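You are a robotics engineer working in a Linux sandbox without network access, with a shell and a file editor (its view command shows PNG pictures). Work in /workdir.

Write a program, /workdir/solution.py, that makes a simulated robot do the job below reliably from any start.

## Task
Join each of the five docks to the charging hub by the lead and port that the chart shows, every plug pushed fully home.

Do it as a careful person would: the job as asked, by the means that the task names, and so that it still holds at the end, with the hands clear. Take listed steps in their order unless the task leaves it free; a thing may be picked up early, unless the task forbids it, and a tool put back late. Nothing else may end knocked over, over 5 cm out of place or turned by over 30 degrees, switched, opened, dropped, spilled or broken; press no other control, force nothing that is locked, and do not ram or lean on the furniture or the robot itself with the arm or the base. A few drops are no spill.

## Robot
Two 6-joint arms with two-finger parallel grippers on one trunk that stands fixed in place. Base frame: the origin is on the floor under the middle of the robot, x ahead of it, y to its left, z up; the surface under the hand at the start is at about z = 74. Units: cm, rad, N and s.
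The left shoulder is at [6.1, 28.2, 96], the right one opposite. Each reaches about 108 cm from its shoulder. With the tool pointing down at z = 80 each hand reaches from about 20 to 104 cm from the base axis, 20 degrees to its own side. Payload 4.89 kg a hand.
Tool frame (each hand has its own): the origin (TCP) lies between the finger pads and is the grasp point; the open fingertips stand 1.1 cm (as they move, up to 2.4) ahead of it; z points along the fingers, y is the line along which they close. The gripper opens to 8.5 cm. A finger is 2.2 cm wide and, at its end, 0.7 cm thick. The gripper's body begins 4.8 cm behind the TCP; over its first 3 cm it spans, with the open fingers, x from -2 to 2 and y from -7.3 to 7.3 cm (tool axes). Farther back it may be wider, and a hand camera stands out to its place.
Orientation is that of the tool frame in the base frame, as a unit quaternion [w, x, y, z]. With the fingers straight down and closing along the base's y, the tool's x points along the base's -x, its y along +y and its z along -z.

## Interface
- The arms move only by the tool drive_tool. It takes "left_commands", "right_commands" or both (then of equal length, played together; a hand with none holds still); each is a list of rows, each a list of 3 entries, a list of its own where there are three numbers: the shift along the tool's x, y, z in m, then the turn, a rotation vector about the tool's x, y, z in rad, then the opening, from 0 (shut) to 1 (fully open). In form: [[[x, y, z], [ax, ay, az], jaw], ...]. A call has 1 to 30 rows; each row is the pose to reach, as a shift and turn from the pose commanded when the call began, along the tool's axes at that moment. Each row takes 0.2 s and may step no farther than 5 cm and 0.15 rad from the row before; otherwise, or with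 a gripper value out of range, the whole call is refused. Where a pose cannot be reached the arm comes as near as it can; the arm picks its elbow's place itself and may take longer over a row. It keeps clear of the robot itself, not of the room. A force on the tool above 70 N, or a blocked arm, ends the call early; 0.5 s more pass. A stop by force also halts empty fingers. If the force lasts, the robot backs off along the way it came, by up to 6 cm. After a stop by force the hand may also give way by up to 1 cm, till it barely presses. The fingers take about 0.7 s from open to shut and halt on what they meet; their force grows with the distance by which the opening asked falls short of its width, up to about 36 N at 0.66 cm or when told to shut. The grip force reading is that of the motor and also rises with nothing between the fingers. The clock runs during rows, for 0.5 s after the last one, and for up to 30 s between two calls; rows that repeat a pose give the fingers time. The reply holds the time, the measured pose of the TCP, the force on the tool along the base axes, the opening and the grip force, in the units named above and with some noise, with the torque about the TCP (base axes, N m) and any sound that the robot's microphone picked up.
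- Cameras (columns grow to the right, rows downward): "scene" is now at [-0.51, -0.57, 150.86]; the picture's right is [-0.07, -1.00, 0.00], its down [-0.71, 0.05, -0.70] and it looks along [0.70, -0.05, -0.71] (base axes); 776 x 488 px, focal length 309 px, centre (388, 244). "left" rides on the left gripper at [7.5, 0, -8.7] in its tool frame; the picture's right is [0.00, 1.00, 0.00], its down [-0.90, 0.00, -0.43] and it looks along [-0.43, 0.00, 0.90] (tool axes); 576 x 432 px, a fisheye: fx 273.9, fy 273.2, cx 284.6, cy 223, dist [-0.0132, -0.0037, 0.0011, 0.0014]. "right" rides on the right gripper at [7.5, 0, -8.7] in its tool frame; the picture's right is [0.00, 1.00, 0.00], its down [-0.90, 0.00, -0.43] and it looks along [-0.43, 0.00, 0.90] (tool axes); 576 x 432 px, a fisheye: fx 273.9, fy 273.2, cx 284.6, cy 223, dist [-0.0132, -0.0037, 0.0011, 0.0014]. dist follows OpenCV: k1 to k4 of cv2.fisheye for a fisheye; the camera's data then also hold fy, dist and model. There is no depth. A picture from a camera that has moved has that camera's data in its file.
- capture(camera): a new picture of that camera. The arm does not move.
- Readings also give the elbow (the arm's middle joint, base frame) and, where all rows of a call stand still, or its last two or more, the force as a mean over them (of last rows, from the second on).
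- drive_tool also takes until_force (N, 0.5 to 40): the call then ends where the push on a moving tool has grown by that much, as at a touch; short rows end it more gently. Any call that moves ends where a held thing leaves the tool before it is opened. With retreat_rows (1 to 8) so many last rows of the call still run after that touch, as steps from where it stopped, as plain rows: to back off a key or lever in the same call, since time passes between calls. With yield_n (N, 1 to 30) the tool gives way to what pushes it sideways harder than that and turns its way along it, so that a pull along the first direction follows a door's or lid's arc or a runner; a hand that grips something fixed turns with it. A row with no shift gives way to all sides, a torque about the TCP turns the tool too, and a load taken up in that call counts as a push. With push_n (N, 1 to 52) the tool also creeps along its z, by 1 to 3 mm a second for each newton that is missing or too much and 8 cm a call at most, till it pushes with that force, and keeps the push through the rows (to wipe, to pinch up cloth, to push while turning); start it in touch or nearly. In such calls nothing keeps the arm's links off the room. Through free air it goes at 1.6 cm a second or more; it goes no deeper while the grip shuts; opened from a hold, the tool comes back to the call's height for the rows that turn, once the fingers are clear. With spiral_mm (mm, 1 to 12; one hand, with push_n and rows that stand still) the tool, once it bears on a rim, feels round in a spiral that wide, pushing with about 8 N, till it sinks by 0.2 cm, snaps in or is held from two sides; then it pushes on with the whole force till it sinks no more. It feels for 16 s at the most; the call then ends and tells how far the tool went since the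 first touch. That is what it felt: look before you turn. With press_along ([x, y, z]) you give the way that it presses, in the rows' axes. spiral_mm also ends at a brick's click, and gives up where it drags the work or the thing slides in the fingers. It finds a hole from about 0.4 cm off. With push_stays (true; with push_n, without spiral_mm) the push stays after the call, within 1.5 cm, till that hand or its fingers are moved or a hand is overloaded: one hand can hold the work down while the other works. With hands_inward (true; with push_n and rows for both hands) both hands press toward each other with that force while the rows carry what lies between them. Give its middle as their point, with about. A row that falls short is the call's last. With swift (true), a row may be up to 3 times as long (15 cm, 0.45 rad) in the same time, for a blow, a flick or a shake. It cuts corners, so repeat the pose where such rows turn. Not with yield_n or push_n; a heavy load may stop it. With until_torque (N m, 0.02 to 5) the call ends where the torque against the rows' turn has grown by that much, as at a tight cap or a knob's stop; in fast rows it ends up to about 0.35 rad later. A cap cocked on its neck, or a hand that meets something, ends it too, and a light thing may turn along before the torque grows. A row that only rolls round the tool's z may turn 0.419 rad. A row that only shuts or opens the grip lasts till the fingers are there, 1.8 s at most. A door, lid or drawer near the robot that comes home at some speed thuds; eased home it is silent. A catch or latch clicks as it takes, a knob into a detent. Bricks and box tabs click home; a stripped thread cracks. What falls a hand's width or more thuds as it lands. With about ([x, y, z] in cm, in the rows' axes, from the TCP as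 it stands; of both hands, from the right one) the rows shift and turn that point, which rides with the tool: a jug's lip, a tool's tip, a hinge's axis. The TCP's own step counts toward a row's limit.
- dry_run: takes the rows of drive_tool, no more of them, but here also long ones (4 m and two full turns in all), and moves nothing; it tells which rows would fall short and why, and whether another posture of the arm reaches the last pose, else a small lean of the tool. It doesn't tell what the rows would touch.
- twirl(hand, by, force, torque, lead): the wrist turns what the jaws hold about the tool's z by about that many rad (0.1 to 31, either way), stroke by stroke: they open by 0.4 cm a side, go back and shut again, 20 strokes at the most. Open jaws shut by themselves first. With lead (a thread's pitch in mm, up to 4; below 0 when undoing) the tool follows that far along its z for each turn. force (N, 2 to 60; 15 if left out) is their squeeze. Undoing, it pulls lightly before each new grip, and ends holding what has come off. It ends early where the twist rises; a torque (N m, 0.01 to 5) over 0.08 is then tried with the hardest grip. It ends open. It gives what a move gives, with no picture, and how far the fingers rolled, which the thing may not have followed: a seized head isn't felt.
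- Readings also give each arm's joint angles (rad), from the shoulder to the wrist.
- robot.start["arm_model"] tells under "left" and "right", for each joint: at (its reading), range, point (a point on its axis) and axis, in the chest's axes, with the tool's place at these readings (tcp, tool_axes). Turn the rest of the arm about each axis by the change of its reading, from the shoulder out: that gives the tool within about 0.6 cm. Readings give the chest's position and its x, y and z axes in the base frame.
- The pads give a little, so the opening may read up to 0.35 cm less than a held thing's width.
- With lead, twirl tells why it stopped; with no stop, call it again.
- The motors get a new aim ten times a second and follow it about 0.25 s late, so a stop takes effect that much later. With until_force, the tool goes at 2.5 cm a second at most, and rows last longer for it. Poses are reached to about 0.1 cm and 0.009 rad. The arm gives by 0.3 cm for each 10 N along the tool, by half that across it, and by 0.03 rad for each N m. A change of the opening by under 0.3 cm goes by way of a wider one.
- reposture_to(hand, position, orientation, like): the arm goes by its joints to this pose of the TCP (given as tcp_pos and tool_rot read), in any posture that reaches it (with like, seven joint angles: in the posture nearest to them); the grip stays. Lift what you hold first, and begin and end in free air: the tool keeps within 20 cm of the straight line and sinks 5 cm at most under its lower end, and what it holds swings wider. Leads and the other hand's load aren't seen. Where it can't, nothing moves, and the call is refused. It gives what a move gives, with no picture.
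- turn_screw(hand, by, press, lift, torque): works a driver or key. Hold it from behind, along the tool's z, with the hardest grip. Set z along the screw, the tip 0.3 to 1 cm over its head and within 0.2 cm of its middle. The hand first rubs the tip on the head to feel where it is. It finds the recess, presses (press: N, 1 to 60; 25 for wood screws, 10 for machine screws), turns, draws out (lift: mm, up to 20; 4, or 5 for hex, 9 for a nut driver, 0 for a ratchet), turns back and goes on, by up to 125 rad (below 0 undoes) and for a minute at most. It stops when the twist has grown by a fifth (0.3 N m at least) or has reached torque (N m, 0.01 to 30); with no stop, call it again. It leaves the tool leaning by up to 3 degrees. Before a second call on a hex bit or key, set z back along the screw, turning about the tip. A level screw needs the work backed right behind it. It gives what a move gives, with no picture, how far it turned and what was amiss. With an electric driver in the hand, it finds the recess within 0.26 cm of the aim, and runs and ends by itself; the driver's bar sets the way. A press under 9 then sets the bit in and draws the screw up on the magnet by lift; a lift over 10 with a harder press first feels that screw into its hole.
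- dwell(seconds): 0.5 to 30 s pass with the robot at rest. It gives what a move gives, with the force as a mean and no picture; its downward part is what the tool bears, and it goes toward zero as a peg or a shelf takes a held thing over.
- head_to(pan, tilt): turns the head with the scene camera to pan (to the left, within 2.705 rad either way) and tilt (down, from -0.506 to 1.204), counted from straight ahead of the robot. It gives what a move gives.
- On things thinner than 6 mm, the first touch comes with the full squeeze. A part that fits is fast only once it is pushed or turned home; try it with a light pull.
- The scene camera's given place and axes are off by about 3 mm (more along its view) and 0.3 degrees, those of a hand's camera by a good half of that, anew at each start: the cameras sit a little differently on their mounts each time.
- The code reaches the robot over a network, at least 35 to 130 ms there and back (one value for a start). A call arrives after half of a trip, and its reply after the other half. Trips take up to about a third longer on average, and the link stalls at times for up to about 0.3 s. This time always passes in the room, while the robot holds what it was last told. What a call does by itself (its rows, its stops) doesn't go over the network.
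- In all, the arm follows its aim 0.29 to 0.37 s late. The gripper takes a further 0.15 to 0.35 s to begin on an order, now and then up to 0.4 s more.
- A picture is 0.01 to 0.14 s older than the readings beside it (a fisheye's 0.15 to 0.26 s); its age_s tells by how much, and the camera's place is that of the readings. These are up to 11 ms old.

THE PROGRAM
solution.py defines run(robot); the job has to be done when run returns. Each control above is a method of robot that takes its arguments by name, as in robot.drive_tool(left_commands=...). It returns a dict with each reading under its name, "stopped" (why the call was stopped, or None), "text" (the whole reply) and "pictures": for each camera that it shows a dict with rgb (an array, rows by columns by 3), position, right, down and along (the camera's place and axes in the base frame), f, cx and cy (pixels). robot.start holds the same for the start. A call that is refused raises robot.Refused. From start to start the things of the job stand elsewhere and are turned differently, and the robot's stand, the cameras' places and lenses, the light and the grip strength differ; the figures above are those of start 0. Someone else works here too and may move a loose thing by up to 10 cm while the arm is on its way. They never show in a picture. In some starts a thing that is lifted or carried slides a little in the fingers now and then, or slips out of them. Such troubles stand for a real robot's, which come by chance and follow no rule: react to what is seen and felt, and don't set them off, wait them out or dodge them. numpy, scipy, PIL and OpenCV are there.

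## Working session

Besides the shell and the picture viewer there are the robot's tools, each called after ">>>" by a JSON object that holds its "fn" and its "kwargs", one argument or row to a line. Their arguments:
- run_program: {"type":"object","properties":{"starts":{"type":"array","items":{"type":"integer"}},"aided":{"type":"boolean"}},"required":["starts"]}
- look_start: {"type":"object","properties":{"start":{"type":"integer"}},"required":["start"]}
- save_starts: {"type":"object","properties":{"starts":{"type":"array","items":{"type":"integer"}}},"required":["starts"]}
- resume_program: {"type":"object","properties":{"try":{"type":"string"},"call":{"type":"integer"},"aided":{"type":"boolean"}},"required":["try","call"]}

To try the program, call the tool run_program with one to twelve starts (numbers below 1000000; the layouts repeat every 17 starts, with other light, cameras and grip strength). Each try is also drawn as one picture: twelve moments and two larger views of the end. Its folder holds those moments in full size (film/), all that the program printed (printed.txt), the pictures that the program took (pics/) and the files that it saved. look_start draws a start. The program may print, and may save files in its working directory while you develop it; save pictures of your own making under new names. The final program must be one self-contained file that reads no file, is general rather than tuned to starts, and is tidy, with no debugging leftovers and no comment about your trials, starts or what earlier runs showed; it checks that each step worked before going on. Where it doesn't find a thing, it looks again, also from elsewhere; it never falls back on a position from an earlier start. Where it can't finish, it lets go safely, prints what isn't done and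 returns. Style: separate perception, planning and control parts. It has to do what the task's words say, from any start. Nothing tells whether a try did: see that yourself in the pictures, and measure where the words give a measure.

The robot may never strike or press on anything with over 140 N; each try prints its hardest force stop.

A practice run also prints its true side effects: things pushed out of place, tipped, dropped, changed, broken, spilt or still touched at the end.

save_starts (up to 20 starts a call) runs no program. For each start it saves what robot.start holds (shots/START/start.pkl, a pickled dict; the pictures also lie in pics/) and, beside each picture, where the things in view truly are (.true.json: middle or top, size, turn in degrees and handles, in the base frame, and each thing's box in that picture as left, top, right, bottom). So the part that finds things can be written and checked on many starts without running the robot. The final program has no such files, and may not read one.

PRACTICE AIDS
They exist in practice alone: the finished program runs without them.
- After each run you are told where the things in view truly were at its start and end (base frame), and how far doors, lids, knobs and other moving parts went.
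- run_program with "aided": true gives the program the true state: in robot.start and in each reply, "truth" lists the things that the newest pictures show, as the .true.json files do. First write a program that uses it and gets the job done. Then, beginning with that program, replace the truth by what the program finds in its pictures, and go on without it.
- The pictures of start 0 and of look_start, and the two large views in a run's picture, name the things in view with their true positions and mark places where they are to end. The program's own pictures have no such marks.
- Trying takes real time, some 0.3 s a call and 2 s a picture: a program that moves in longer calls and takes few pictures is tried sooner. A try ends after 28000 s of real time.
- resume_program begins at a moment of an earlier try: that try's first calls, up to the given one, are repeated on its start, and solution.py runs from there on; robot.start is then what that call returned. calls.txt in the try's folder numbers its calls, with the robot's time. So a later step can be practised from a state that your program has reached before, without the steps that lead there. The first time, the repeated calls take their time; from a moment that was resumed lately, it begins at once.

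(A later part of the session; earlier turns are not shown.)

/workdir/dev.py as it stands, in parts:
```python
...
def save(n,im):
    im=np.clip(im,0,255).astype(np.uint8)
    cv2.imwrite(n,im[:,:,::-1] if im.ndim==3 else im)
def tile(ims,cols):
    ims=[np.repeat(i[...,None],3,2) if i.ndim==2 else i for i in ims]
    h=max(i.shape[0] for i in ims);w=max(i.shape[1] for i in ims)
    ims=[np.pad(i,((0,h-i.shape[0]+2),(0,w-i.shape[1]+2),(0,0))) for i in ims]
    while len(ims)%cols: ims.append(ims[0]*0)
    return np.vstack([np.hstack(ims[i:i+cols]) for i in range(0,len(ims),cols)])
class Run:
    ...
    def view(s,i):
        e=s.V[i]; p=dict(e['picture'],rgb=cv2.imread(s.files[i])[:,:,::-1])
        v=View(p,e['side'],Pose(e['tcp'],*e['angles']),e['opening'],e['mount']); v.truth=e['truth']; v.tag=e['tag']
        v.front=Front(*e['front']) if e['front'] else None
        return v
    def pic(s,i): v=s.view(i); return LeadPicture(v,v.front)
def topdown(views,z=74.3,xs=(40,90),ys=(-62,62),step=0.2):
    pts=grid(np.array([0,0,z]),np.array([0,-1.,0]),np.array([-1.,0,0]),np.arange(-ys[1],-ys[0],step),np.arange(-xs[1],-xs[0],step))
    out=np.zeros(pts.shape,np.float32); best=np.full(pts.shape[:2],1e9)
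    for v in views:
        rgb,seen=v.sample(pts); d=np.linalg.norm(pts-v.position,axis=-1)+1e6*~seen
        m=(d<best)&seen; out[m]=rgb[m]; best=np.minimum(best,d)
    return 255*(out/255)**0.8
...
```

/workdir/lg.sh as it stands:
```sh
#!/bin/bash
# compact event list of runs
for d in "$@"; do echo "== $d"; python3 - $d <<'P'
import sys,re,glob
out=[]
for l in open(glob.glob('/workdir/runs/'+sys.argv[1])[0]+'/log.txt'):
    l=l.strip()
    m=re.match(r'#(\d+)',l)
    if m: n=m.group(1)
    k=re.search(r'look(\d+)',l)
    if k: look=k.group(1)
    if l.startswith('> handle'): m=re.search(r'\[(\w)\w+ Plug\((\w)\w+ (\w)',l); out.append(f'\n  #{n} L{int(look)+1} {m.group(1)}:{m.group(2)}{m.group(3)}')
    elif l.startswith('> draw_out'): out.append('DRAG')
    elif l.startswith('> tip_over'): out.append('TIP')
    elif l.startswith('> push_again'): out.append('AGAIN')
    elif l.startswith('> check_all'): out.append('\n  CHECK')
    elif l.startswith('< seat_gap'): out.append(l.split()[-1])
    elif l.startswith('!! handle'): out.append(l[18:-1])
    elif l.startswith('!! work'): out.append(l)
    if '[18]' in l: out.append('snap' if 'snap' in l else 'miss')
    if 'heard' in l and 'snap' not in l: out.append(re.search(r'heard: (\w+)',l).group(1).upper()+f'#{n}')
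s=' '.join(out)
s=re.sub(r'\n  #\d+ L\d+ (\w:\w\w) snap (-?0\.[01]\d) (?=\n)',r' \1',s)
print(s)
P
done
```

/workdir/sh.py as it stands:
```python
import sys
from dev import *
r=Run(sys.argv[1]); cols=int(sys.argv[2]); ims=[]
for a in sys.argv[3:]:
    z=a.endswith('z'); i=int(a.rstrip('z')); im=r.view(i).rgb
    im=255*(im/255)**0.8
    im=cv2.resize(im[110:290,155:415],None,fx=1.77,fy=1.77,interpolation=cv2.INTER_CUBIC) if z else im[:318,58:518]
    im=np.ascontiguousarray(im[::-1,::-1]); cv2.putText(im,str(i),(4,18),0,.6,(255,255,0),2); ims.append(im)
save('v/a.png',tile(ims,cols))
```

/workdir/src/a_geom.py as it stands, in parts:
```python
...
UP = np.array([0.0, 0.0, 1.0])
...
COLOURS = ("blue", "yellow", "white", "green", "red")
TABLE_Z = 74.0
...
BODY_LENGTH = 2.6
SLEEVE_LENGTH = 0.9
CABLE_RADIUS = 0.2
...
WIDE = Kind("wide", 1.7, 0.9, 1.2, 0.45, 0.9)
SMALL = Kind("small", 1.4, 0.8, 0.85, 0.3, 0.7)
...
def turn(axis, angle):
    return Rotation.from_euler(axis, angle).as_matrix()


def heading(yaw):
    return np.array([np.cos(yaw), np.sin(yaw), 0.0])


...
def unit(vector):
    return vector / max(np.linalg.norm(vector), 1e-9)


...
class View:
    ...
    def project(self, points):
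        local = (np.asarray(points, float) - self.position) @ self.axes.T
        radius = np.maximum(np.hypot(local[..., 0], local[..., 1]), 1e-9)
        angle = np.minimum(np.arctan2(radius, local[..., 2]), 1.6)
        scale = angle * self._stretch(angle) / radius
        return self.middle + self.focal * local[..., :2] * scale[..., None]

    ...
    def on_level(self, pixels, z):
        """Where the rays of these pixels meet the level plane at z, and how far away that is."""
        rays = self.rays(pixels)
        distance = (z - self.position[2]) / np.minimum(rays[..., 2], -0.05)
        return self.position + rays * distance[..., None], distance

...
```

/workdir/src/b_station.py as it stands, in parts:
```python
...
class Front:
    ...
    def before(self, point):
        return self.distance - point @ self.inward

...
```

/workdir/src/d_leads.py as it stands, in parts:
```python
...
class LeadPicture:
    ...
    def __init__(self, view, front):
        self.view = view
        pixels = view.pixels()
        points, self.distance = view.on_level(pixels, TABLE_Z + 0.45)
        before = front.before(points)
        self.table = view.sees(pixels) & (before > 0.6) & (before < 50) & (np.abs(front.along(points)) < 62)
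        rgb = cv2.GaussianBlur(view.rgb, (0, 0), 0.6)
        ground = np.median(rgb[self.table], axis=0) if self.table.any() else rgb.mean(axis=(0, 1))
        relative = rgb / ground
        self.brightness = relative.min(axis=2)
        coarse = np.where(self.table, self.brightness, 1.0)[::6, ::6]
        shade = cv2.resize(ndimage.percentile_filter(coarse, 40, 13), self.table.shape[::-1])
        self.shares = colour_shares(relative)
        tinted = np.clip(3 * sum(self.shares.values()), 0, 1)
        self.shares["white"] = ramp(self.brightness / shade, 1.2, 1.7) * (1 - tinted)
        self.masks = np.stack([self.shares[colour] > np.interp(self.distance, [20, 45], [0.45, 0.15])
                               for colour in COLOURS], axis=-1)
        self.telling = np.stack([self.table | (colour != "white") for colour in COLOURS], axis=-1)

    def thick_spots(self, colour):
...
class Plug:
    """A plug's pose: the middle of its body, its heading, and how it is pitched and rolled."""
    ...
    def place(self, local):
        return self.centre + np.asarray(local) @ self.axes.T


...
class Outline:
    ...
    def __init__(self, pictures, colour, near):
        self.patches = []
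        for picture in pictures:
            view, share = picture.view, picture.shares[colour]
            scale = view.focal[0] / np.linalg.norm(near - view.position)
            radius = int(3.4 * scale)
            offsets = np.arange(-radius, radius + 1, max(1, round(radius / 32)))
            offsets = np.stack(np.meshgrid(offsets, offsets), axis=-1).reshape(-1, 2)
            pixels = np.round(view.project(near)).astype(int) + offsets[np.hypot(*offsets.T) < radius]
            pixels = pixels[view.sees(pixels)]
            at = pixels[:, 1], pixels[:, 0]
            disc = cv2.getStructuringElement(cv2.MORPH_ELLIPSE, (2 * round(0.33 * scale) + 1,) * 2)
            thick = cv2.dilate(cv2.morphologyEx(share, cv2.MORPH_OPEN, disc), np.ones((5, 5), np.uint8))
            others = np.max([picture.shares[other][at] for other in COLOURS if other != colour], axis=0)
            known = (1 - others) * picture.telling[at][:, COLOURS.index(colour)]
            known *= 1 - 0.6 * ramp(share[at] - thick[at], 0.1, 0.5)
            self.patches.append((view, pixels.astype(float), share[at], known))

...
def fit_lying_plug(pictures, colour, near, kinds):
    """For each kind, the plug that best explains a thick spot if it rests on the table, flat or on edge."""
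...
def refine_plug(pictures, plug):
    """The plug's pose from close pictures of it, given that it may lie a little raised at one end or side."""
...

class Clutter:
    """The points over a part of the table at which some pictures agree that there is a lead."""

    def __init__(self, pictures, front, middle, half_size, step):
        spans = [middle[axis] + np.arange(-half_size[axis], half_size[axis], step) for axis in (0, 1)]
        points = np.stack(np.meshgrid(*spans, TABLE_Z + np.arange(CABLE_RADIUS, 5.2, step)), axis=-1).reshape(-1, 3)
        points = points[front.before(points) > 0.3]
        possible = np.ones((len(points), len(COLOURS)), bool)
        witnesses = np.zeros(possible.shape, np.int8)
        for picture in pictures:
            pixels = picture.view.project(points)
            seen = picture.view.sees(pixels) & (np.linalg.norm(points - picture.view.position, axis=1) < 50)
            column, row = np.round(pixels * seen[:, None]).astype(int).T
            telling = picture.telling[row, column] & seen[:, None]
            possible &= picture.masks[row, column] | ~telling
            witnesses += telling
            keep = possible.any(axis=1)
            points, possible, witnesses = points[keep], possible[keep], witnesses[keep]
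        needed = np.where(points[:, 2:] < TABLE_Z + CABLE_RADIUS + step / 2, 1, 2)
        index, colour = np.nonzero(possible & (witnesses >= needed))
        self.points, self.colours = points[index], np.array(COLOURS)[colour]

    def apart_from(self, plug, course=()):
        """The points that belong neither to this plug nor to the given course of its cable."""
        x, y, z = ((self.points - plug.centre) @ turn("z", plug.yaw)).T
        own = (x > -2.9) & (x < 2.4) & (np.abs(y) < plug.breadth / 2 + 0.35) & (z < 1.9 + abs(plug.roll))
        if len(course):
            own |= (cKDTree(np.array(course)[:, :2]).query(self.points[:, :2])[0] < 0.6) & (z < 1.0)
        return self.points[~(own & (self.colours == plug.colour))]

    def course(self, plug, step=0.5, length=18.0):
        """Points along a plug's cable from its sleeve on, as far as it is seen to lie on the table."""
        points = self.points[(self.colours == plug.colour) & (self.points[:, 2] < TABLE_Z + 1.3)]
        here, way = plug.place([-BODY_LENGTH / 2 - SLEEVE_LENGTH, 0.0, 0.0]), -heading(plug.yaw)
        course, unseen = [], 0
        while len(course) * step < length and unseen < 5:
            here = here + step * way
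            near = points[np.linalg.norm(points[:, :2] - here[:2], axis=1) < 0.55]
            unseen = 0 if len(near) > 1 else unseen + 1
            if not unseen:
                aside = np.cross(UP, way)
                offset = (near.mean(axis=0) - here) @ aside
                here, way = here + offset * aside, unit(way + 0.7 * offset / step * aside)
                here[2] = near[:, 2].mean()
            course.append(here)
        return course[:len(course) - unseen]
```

View /workdir/v/a.png

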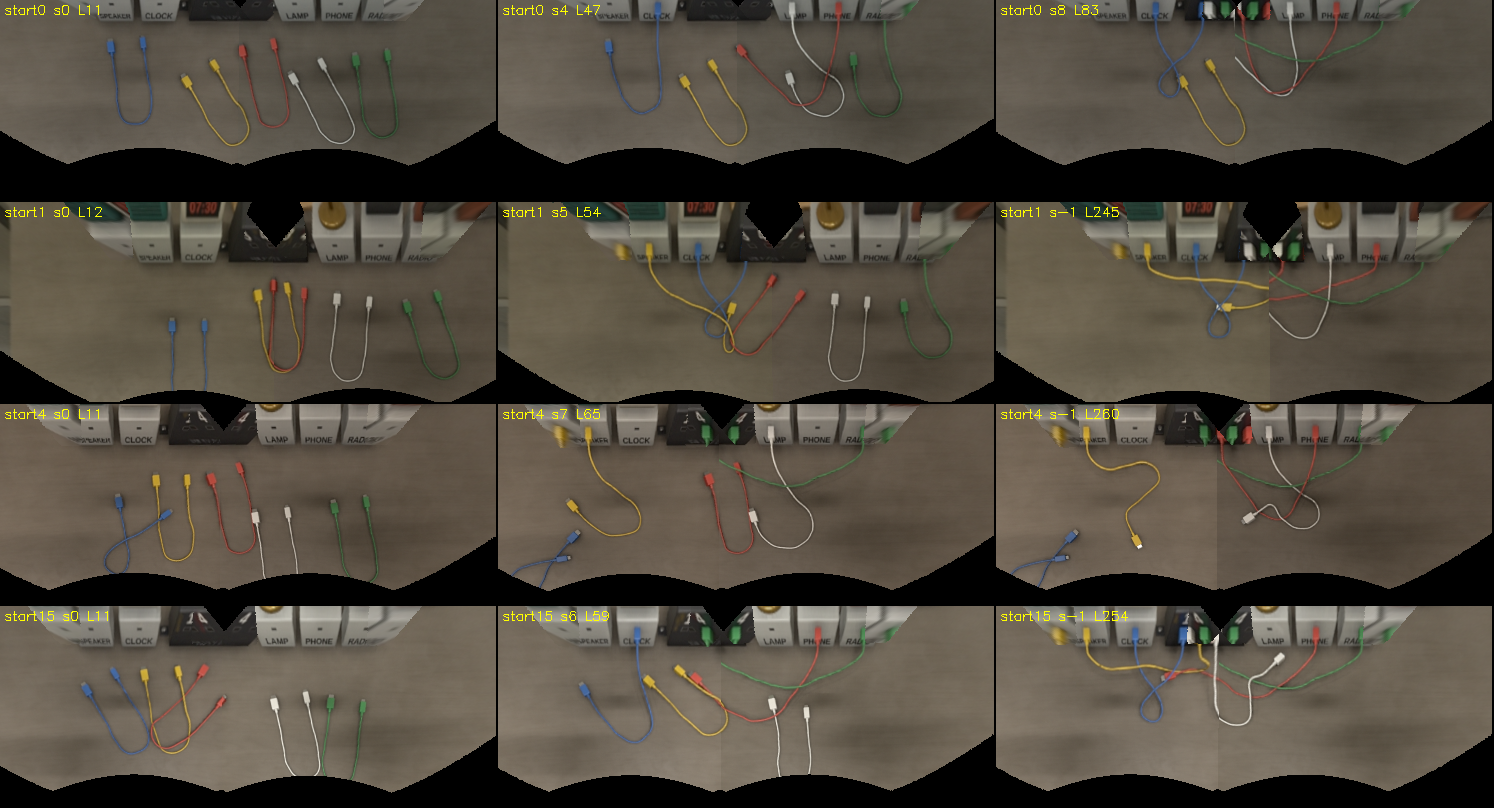

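```bash
cd /workdir && python3 - <<'E'
import re
s=open('src/d_leads.py').read()
s=s.replace('''        self.masks = np.stack([self.shares[colour] > np.interp(self.distance, [20, 45], [0.45, 0.15])
                               for colour in COLOURS], axis=-1)
        self.telling = np.stack([self.table | (colour != "white") for colour in COLOURS], axis=-1)
''','''        self.telling = {colour: self.table if colour == "white" else view.clear for colour in COLOURS}

    def others(self, colour):
        return np.max([share for other, share in self.shares.items() if other != colour], axis=0)

    def ridges(self, colour):
        """A map that is 1 along the middle of this colour's cable and all over its plugs, and 0 far from them."""
        smooth = cv2.GaussianBlur(self.shares[colour].astype(np.float32), (0, 0), 1.3)
        faintest = np.interp(self.distance, [20, 45], [0.4, 0.14])
        return smooth / np.maximum(cv2.dilate(smooth, np.ones((7, 7), np.uint8)), faintest)
''')
s=s.replace('''            others = np.max([picture.shares[other][at] for other in COLOURS if other != colour], axis=0)
            known = (1 - others) * picture.telling[at][:, COLOURS.index(colour)]
''','''            known = (1 - picture.others(colour)[at]) * picture.telling[colour][at]
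''')
i=s.index('class Clutter:')
s=s[:i]+'''class Clutter:
    """Points on the leads, by colour: each pixel of a lead is set at the height at which other pictures agree."""

    HEIGHTS = np.arange(CABLE_RADIUS, 5.2, 0.1)

    def __init__(self, pictures, front):
        self.points = {colour: self._triangulate(pictures, front, colour) for colour in COLOURS}

    def _triangulate(self, pictures, front, colour):
        ridges = [picture.ridges(colour) for picture in pictures]
        supports = [np.where(picture.telling[colour], np.maximum(ridge, 0.6 * picture.others(colour)), 0.6)
                    for picture, ridge in zip(pictures, ridges)]
        found = []
        for picture, ridge in zip(pictures, ridges):
            pixels = np.argwhere((ridge > 0.88) & picture.telling[colour] & (picture.distance < 48))[::2, ::-1]
            points, _ = picture.view.on_level(pixels[:, None], TABLE_Z + self.HEIGHTS)
            support = np.mean([ndimage.map_coordinates(values, other.view.project(points).T[::-1], order=1, cval=0.6).T
                               for other, values in zip(pictures, supports) if other is not picture], axis=0)
            support *= front.before(points) > 0.5
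            best = np.arange(len(pixels)), np.argmax(support - 0.04 * self.HEIGHTS, axis=1)
            found.append(points[best][support[best] > np.where(best[1] > 0, 0.7, 0.55)])
        points = np.vstack(found)
        return points[cKDTree(points).query_ball_point(points, 0.4, return_length=True) > 2]

    def apart_from(self, plug, course=()):
        """The points that belong neither to this plug nor to the given course of its cable."""
        parts = []
        for colour, points in self.points.items():
            x, y, z = ((points - plug.centre) @ turn("z", plug.yaw)).T
            own = (x > 1.0) & (x < 2.6) & (np.abs(y) < 0.9) & (z < 0.45) & (colour == "white")
            if colour == plug.colour:
                own |= (x > -3.0) & (x < 1.9) & (np.abs(y) < plug.breadth / 2 + 0.3)
                if len(course):
                    own |= cKDTree(np.array(course)[:, :2]).query(points[:, :2])[0] < 0.5
            parts.append(points[~own])
        return np.vstack(parts)

    def course(self, plug, step=0.5, length=16.0):
        """Points along a plug's cable from its sleeve on, as far as it can be followed."""
        points = self.points[plug.colour]
        here, way = plug.place([-BODY_LENGTH / 2 - SLEEVE_LENGTH, 0.0, 0.0]), -heading(plug.yaw)
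        course, unseen = [], 0
        while len(course) * step < length and unseen < 5:
            here = here + step * way
            near = points[np.linalg.norm((points - here) * [1.0, 1.0, 0.5], axis=1) < 0.5]
            unseen = 0 if len(near) > 2 else unseen + 1
            if not unseen:
                aside = np.cross(UP, way)
                offset = (np.median(near, axis=0) - here) @ aside
                here, way = here + offset * aside, unit(way + 0.7 * offset / step * aside)
                here[2] = np.median(near[:, 2])
            course.append(here)
        return course[:len(course) - unseen]
'''
open('src/d_leads.py','w').write(s)
E
cat >> dev.py <<'E'
COL=dict(blue=(60,100,255),yellow=(255,220,0),white=(255,255,255),green=(0,220,0),red=(255,40,40))
def inspections(r):
    V=r.V; I=[i for i in range(len(V)) if V[i]['tag']=='inspect']; return I[::3]
def handled(d):
    import re
    out=[]
    for l in open(glob.glob('/workdir/runs/'+d)[0]+'/log.txt'):
        m=re.search(r'> inspect \[\w+ Plug\((\w+) (\w+) \[(.*?)\] y(\S+)',l)
        if m: out.append(Plug(m.group(1),WIDE if m.group(2)=='wide' else SMALL,np.array(m.group(3).split(),float),float(m.group(4))))
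    return out
class Canvas:
    def __init__(s,view,centre,half=12,k=16):
        s.c,s.h,s.k=centre,half,k
        s.im=np.ascontiguousarray(topdown([view],xs=(centre[0]-half,centre[0]+half),ys=(centre[1]-half,centre[1]+half),step=1/k))*0.7
    def px(s,p): return (int((s.c[1]+s.h-p[1])*s.k),int((s.c[0]+s.h-p[0])*s.k))
    def dots(s,pts,col=None,r=1):
        for p in pts:
            z=p[2]-TABLE_Z; c=col or ((0,255,255) if z<0.45 else (0,255,0) if z<0.75 else (255,160,0) if z<1.5 else (255,0,255))
            cv2.circle(s.im,s.px(p),r,c,-1)
    def poly(s,pts,col): cv2.polylines(s.im,[np.array([s.px(p) for p in pts])],True,col,1)
    def plug(s,p,col): s.poly(p.place([[1.3,p.breadth/2,0],[2.2,0,0],[1.3,-p.breadth/2,0],[-1.3,-p.breadth/2,0],[-1.3,p.breadth/2,0]]),col)
    def grasp(s,pose,o,col):
        for g in (1,-1): s.poly(pose.place([[1.1,g*o/2,2.4],[1.1,g*(o/2+.7),2.4],[-1.1,g*(o/2+.7),2.4],[-1.1,g*o/2,2.4]]),col)
    def text(s,t): cv2.putText(s.im,t,(4,14),0,.45,(255,255,0),1)
E
cat > t4.py <<'E'
from dev import *
import sys,time
ims=[]
for a in sys.argv[1:]:
  d,ks=a.split(':'); r=Run(d); I=inspections(r); H=handled(d)
  for i in map(int,ks.split(',')):
    p0=H[I.index(i)]
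    pics=[r.pic(j) for j in range(i,i+3)]; front=pics[0].view.front
    plug=refine_plug(pics,fit_lying_plug(pics,p0.colour,p0.centre,[p0.kind])[p0.kind])
    t=time.time(); cl=Clutter(pics,front); t=time.time()-t
    c=Canvas(pics[1].view,plug.centre); co=cl.course(plug)
    c.dots(cl.apart_from(plug,co)); c.dots(co,(255,255,255),2); c.plug(plug,(255,255,255)); c.text(f'{d[4:]} {i} {t:.1f}s m{plug.misfit:.2f}'); ims.append(c.im)
save('v/a.png',tile(ims,4))
E
./lg.sh 009_start1 009_start15 | grep -v "^$" | cut -c1-70 | awk 'NR<=12 || (NR>34 && NR<52)'; python3 t4.py 009_start4:31,61,79,91,119,134,158,173
```

```text
== 009_start1
  #27 L14 r:yw DRAG  r:gs l:bs l:bw l:ys
  #188 L56 l:yw 'there is no room to take the yellow lead'  r:rw r:rs 
  #298 L88 r:ww DRAG  r:gw r:ww
  #394 L112 l:yw 'there is no room to take the yellow lead' 
  #406 L117 l:yw 'there is no room to take the yellow lead' 
  #418 L122 l:yw 'there is no room to take the yellow lead' 
  #430 L127 l:yw 'there is no room to take the yellow lead' 
  #442 L132 l:yw 'there is no room to take the yellow lead' 
  #454 L137 l:yw 'there is no room to take the yellow lead' 
  #466 L142 l:yw 'there is no room to take the yellow lead' 
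  #478 L147 l:yw 'there is no room to take the yellow lead' 
  #89 L31 l:rw DRAG  l:rw
  #144 L46 r:ws DRAG  r:gw l:ys l:bw
  #264 L79 l:yw DRAG  l:yw r:ww
  #354 L103 r:ws DRAG 
  #377 L109 r:ws DRAG 
  #400 L115 r:ws DRAG 
  #423 L121 l:rw 'there is no room to take the red lead' 
  #435 L126 r:ws DRAG 
  #459 L132 r:ws DRAG 
  #482 L138 l:rw 'there is no room to take the red lead' 
  #494 L143 r:ws DRAG 
  #517 L149 r:ws DRAG 
  #540 L155 l:rw 'there is no room to take the red lead' 
  #552 L160 r:ws DRAG 
  #575 L166 r:ws DRAG 
  #599 L172 r:ws miss miss AGAIN 'the white plug is not home' 
  #641 L181 r:ws 'there is no room to take the white lead' 
```

View /workdir/v/a.png

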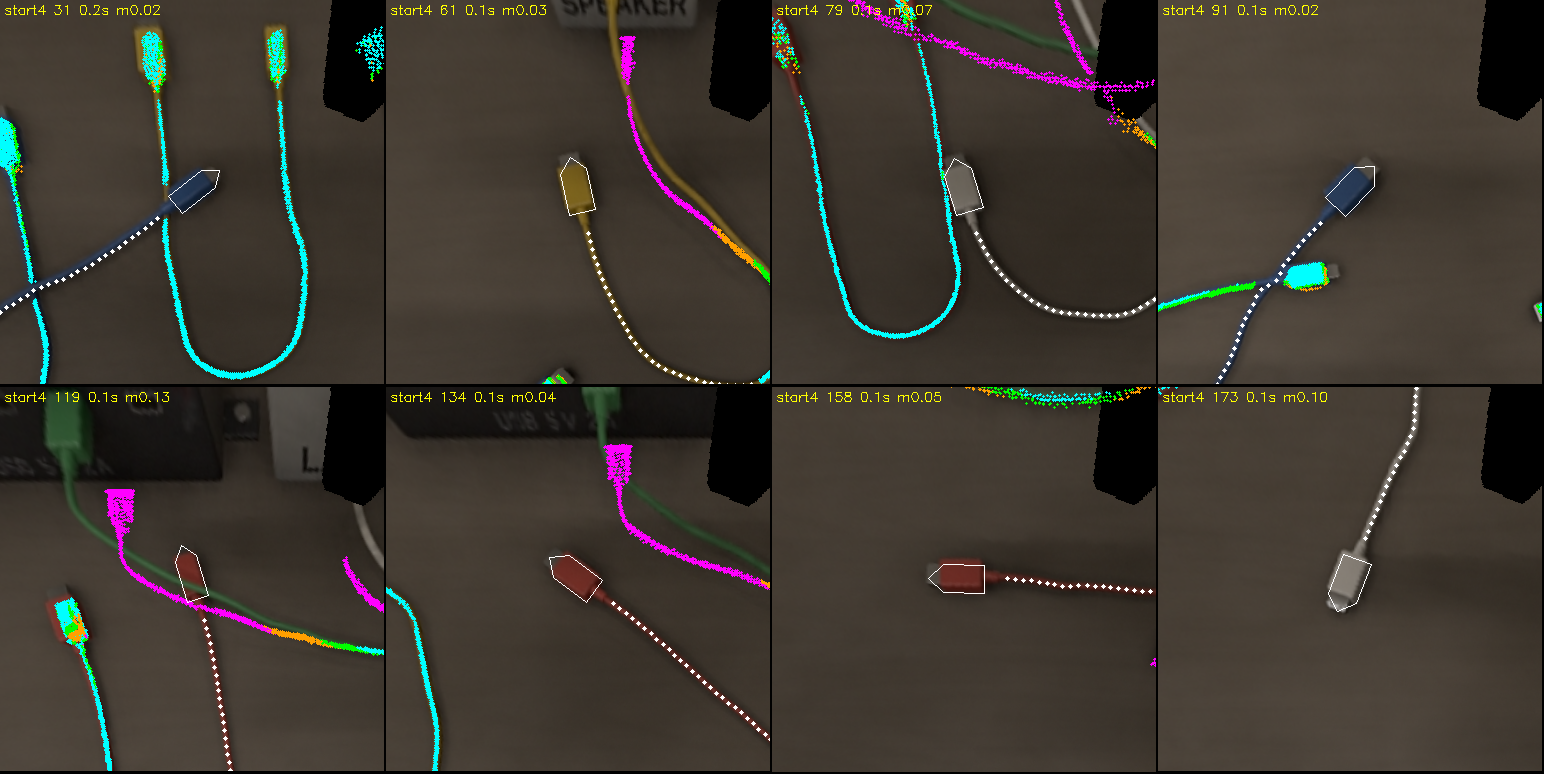

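```bash
cd /workdir && python3 t4.py 009_start1:14,56,112 009_start15:31,79,103,121,172
```

```text
(no output)
```

View /workdir/v/a.png

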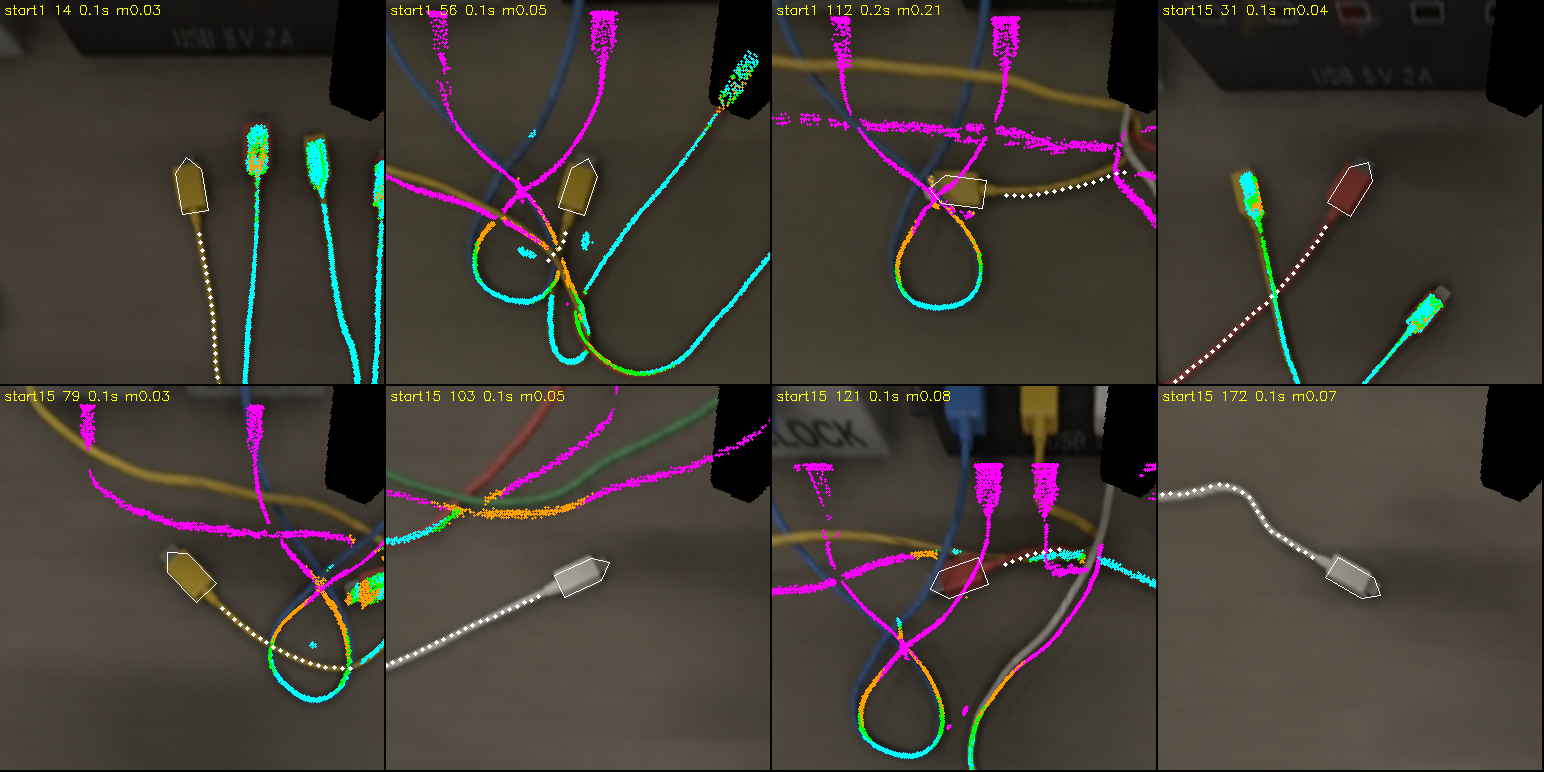

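```bash
cd /workdir && grep -n "look172" -A62 runs/009_start15/log.txt | cut -c1-190 | tail -58; python3 sh.py 009_start15 3 175 176 177z 178z 179 180; cp v/a.png v/b.png;  python3 sh.py 009_start4 3 17z 18z 19z;  python3 -c "
import cv2,numpy as np
cv2.imwrite('v/a.png',np.vstack([cv2.imread('v/b.png'),cv2.imread('v/a.png')]))"
```

```text
663-  > take [right Plug(white small [52.35  3.63 74.75] y-2.10 p-0.09 r-0.44 m0.07) Grasp(Pose([52.92  4.59 77.01] [-2.1   0.39  0.  ]) o2.71)]
664-   > shut_on [right Grasp(Pose([52.92  4.59 77.01] [-2.1   0.39  0.  ]) o2.71) Plug(white small [52.35  3.63 74.75] y-2.10 p-0.09 r-0.44 m0.07)]
665-    #610 look175 right 
666-    #611 t1011.6 r n4 Pose([52.97  4.47 78.2 ] [-2.1   0.39  0.  ]) F [-0.2  0.2 -0.3] w 2.73 [4] 
667-    #612 t1012.7 r n2 Pose([52.87  4.72 77.9 ] [-2.11  0.4   0.01]) F [ 0.  -0.9 -0.7] w 2.73 [4] 
668-    #613 t1013.7 r n2 Pose([52.96  4.5  77.91] [-2.1   0.39 -0.01]) F [-0.1  0.6 -0.1] w 2.73 [4] 
669-    #614 t1015.0 r n3 Pose([52.89  4.6  77.01] [-2.1   0.39  0.  ]) F [-0.4  0.4 -0.6] w 2.73 [4] 
670-    #615 t1017.0 r n5 Pose([52.9   4.6  77.01] [-2.11  0.39  0.  ]) F [-0.  -0.2  0.1] w 1.35  
671-  < take Hold(white small [-0.18  0.    2.52] l0.297)
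672-  #616 look176 right TRUE white small plug [52.4, 3.7, 74.4] local [0.04 0.03 2.81]
673-  > bring [right Hold(white small [-0.18  0.    2.52] l0.297) Port[79.95 -7.47 78.02]]
674-   #617 t1020.0 r n3 Pose([52.89  4.59 82.51] [-2.11  0.39  0.  ]) F [ 0.5 -0.7 -0.4] w 1.35 [5] 
675-   #618 t1030.7 r n16 Pose([75.17 -7.35 82.52] [ 0.   0.3 -0. ]) F [-0.4  0.1 -0.3] w 1.35 [5] 
676-   #619 t1032.3 r n2 Pose([75.97 -7.44 80.42] [ 0.   0.3 -0. ]) F [-0.6 -0.4 -0.9] w 1.35 [5] 
677-  #620 look177 right TRUE white small plug [76.7, -7.4, 77.7] local [0.09 0.04 2.81]
678-  > insert [right Hold(white small [-0.18  0.    2.52] l0.297) Port[79.95 -7.47 78.02]]
679-   #621 t1033.6 r n3 Pose([76.69 -7.54 80.29] [-0.01  0.3   0.01]) F [-1.  -0.2  0.1] w 1.35 [8] 
680-   #622 t1034.6 r n2 Pose([76.67 -7.42 80.41] [ 0.   0.3 -0. ]) F [-0.5  0.1 -0.7] w 1.35 [8] 
681-   #623 t1037.2 r n13 Pose([77.41 -7.44 80.48] [ 0.    0.29 -0.  ]) F [0.7 0.5 0.5] w 1.35 [18] stopped in row 10 (right hand): FORCE
682-   #624 t1038.5 r n3 Pose([76.27 -7.45 80.37] [ 0.    0.31 -0.  ]) F [-1.2 -0.2 -0.6] w 1.35  
683-   #625 t1039.5 r n2 Pose([76.69 -7.45 80.54] [-0.01  0.31 -0.  ]) F [ 0.3 -0.6  0.1] w 1.35 [8] 
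684-   #626 t1042.8 r n13 Pose([78.08 -7.37 80.94] [-0.01  0.28  0.  ]) F [-15.8  -0.1   7.4] w 1.35 [18] 
685-   #627 t1044.9 r n8 Pose([78.32 -7.36 80.98] [-0.    0.26 -0.  ]) F [-4.2  0.6  1.7] w 1.35 [22.00] stopped in row 8 (right hand): FORCE
686-  > let_go [right Hold(white small [-0.18  0.    2.52] l0.297)]
687-   #628 t1047.7 r n5 Pose([78.32 -7.38 80.99] [-0.    0.26 -0.  ]) F [-0.  0. -0.] w 2.35  
688-   #629 t1049.4 r n3 Pose([77.75 -7.31 83.39] [-0.    0.26 -0.  ]) F [ 0.1 -1.1  0.4] w 2.35 [6] 
689-  > check_seat [right [white small]]
690-   #631 look178 right 
691-   > push_again [right [white small] 0.30]
692-    #633 t1055.1 r n3 Pose([77.36 -7.41 80.26] [-0.   0.3 -0. ]) F [ 0.  -0.3  0.8] w 2.35 [4] 
693-    #634 t1057.3 r n5 Pose([77.37 -7.41 80.25] [-0.   0.3 -0. ]) F [-0. -0.  0.] w 0.01  
694-    > let_go [right Hold(white small [78.   -7.47 78.02] l0.300)]
695-     #635 t1059.6 r n5 Pose([77.37 -7.41 80.25] [-0.   0.3 -0. ]) F [ 0.  -0.1  0. ] w 2.28  
696-     #636 t1061.2 r n3 Pose([76.77 -7.4  82.75] [-0.   0.3 -0. ]) F [-0.7 -1.1 -0.7] w 2.28 [6] 
697-   < push_again False
698-  < check_seat False
699-  !! handle Setback('the white plug is not home')
700- > withdraw [right]
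701-  #637 t1062.4 r n1 Pose([76.76 -7.41 83.97] [-0.   0.3 -0. ]) F [ 0.3 -1.2 -0.9] w 2.28 [8] 
702-  #638 t1063.4 r n2 Pose([73.78 -7.46 88.94] [-0.   0.3  0. ]) F [-0.2  0.7 -1.1] w 2.28  
703- #640 look179 left 
704- #641 look180 right 
705- SURVEY ws(77,-9,-0.8 m0.06 h0.1B) rw(73,19,1.9 m0.25 h0.1B)
706- > handle [right Plug(white small [76.94 -8.71 74.4 ] y-0.77 p0.00 r0.00 m0.06) . True]
707-  > inspect [right Plug(white small [76.94 -8.71 74.4 ] y-0.77 p0.00 r0.00 m0.06)]
708-   #645 look181 right 
709-   #647 look182 right 
710-   #649 look183 right 
711-  < inspect [Plug(white small [76.52 -8.8  74.7 ] y-0.67 p0.18 r0.14 m0.15) .]
712-    TRUE ([76.4, -8.8, 74.7], -0.72)
713-  !! handle Setback('there is no room to take the white lead')
714- > withdraw [right]
715-  #650 t1078.0 r n3 Pose([72.58 -4.31 88.97] [ 0.   0.3 -0. ]) F [-0.1  0.  -0.3] w 8.52  
716- #652 look184 left 
717- #653 look185 right 
718- SURVEY ws(77,-9,-0.8 m0.05 h0.1B) rw(72,19,1.9 m0.27 h0.2B)
719- > handle [left Plug(red wide [72.45 18.8  74.45] y1.89 p0.00 r0.00 m0.27) . True]
720-  > inspect [left Plug(red wide [72.45 18.8  74.45] y1.89 p0.00 r0.00 m0.27)]
```

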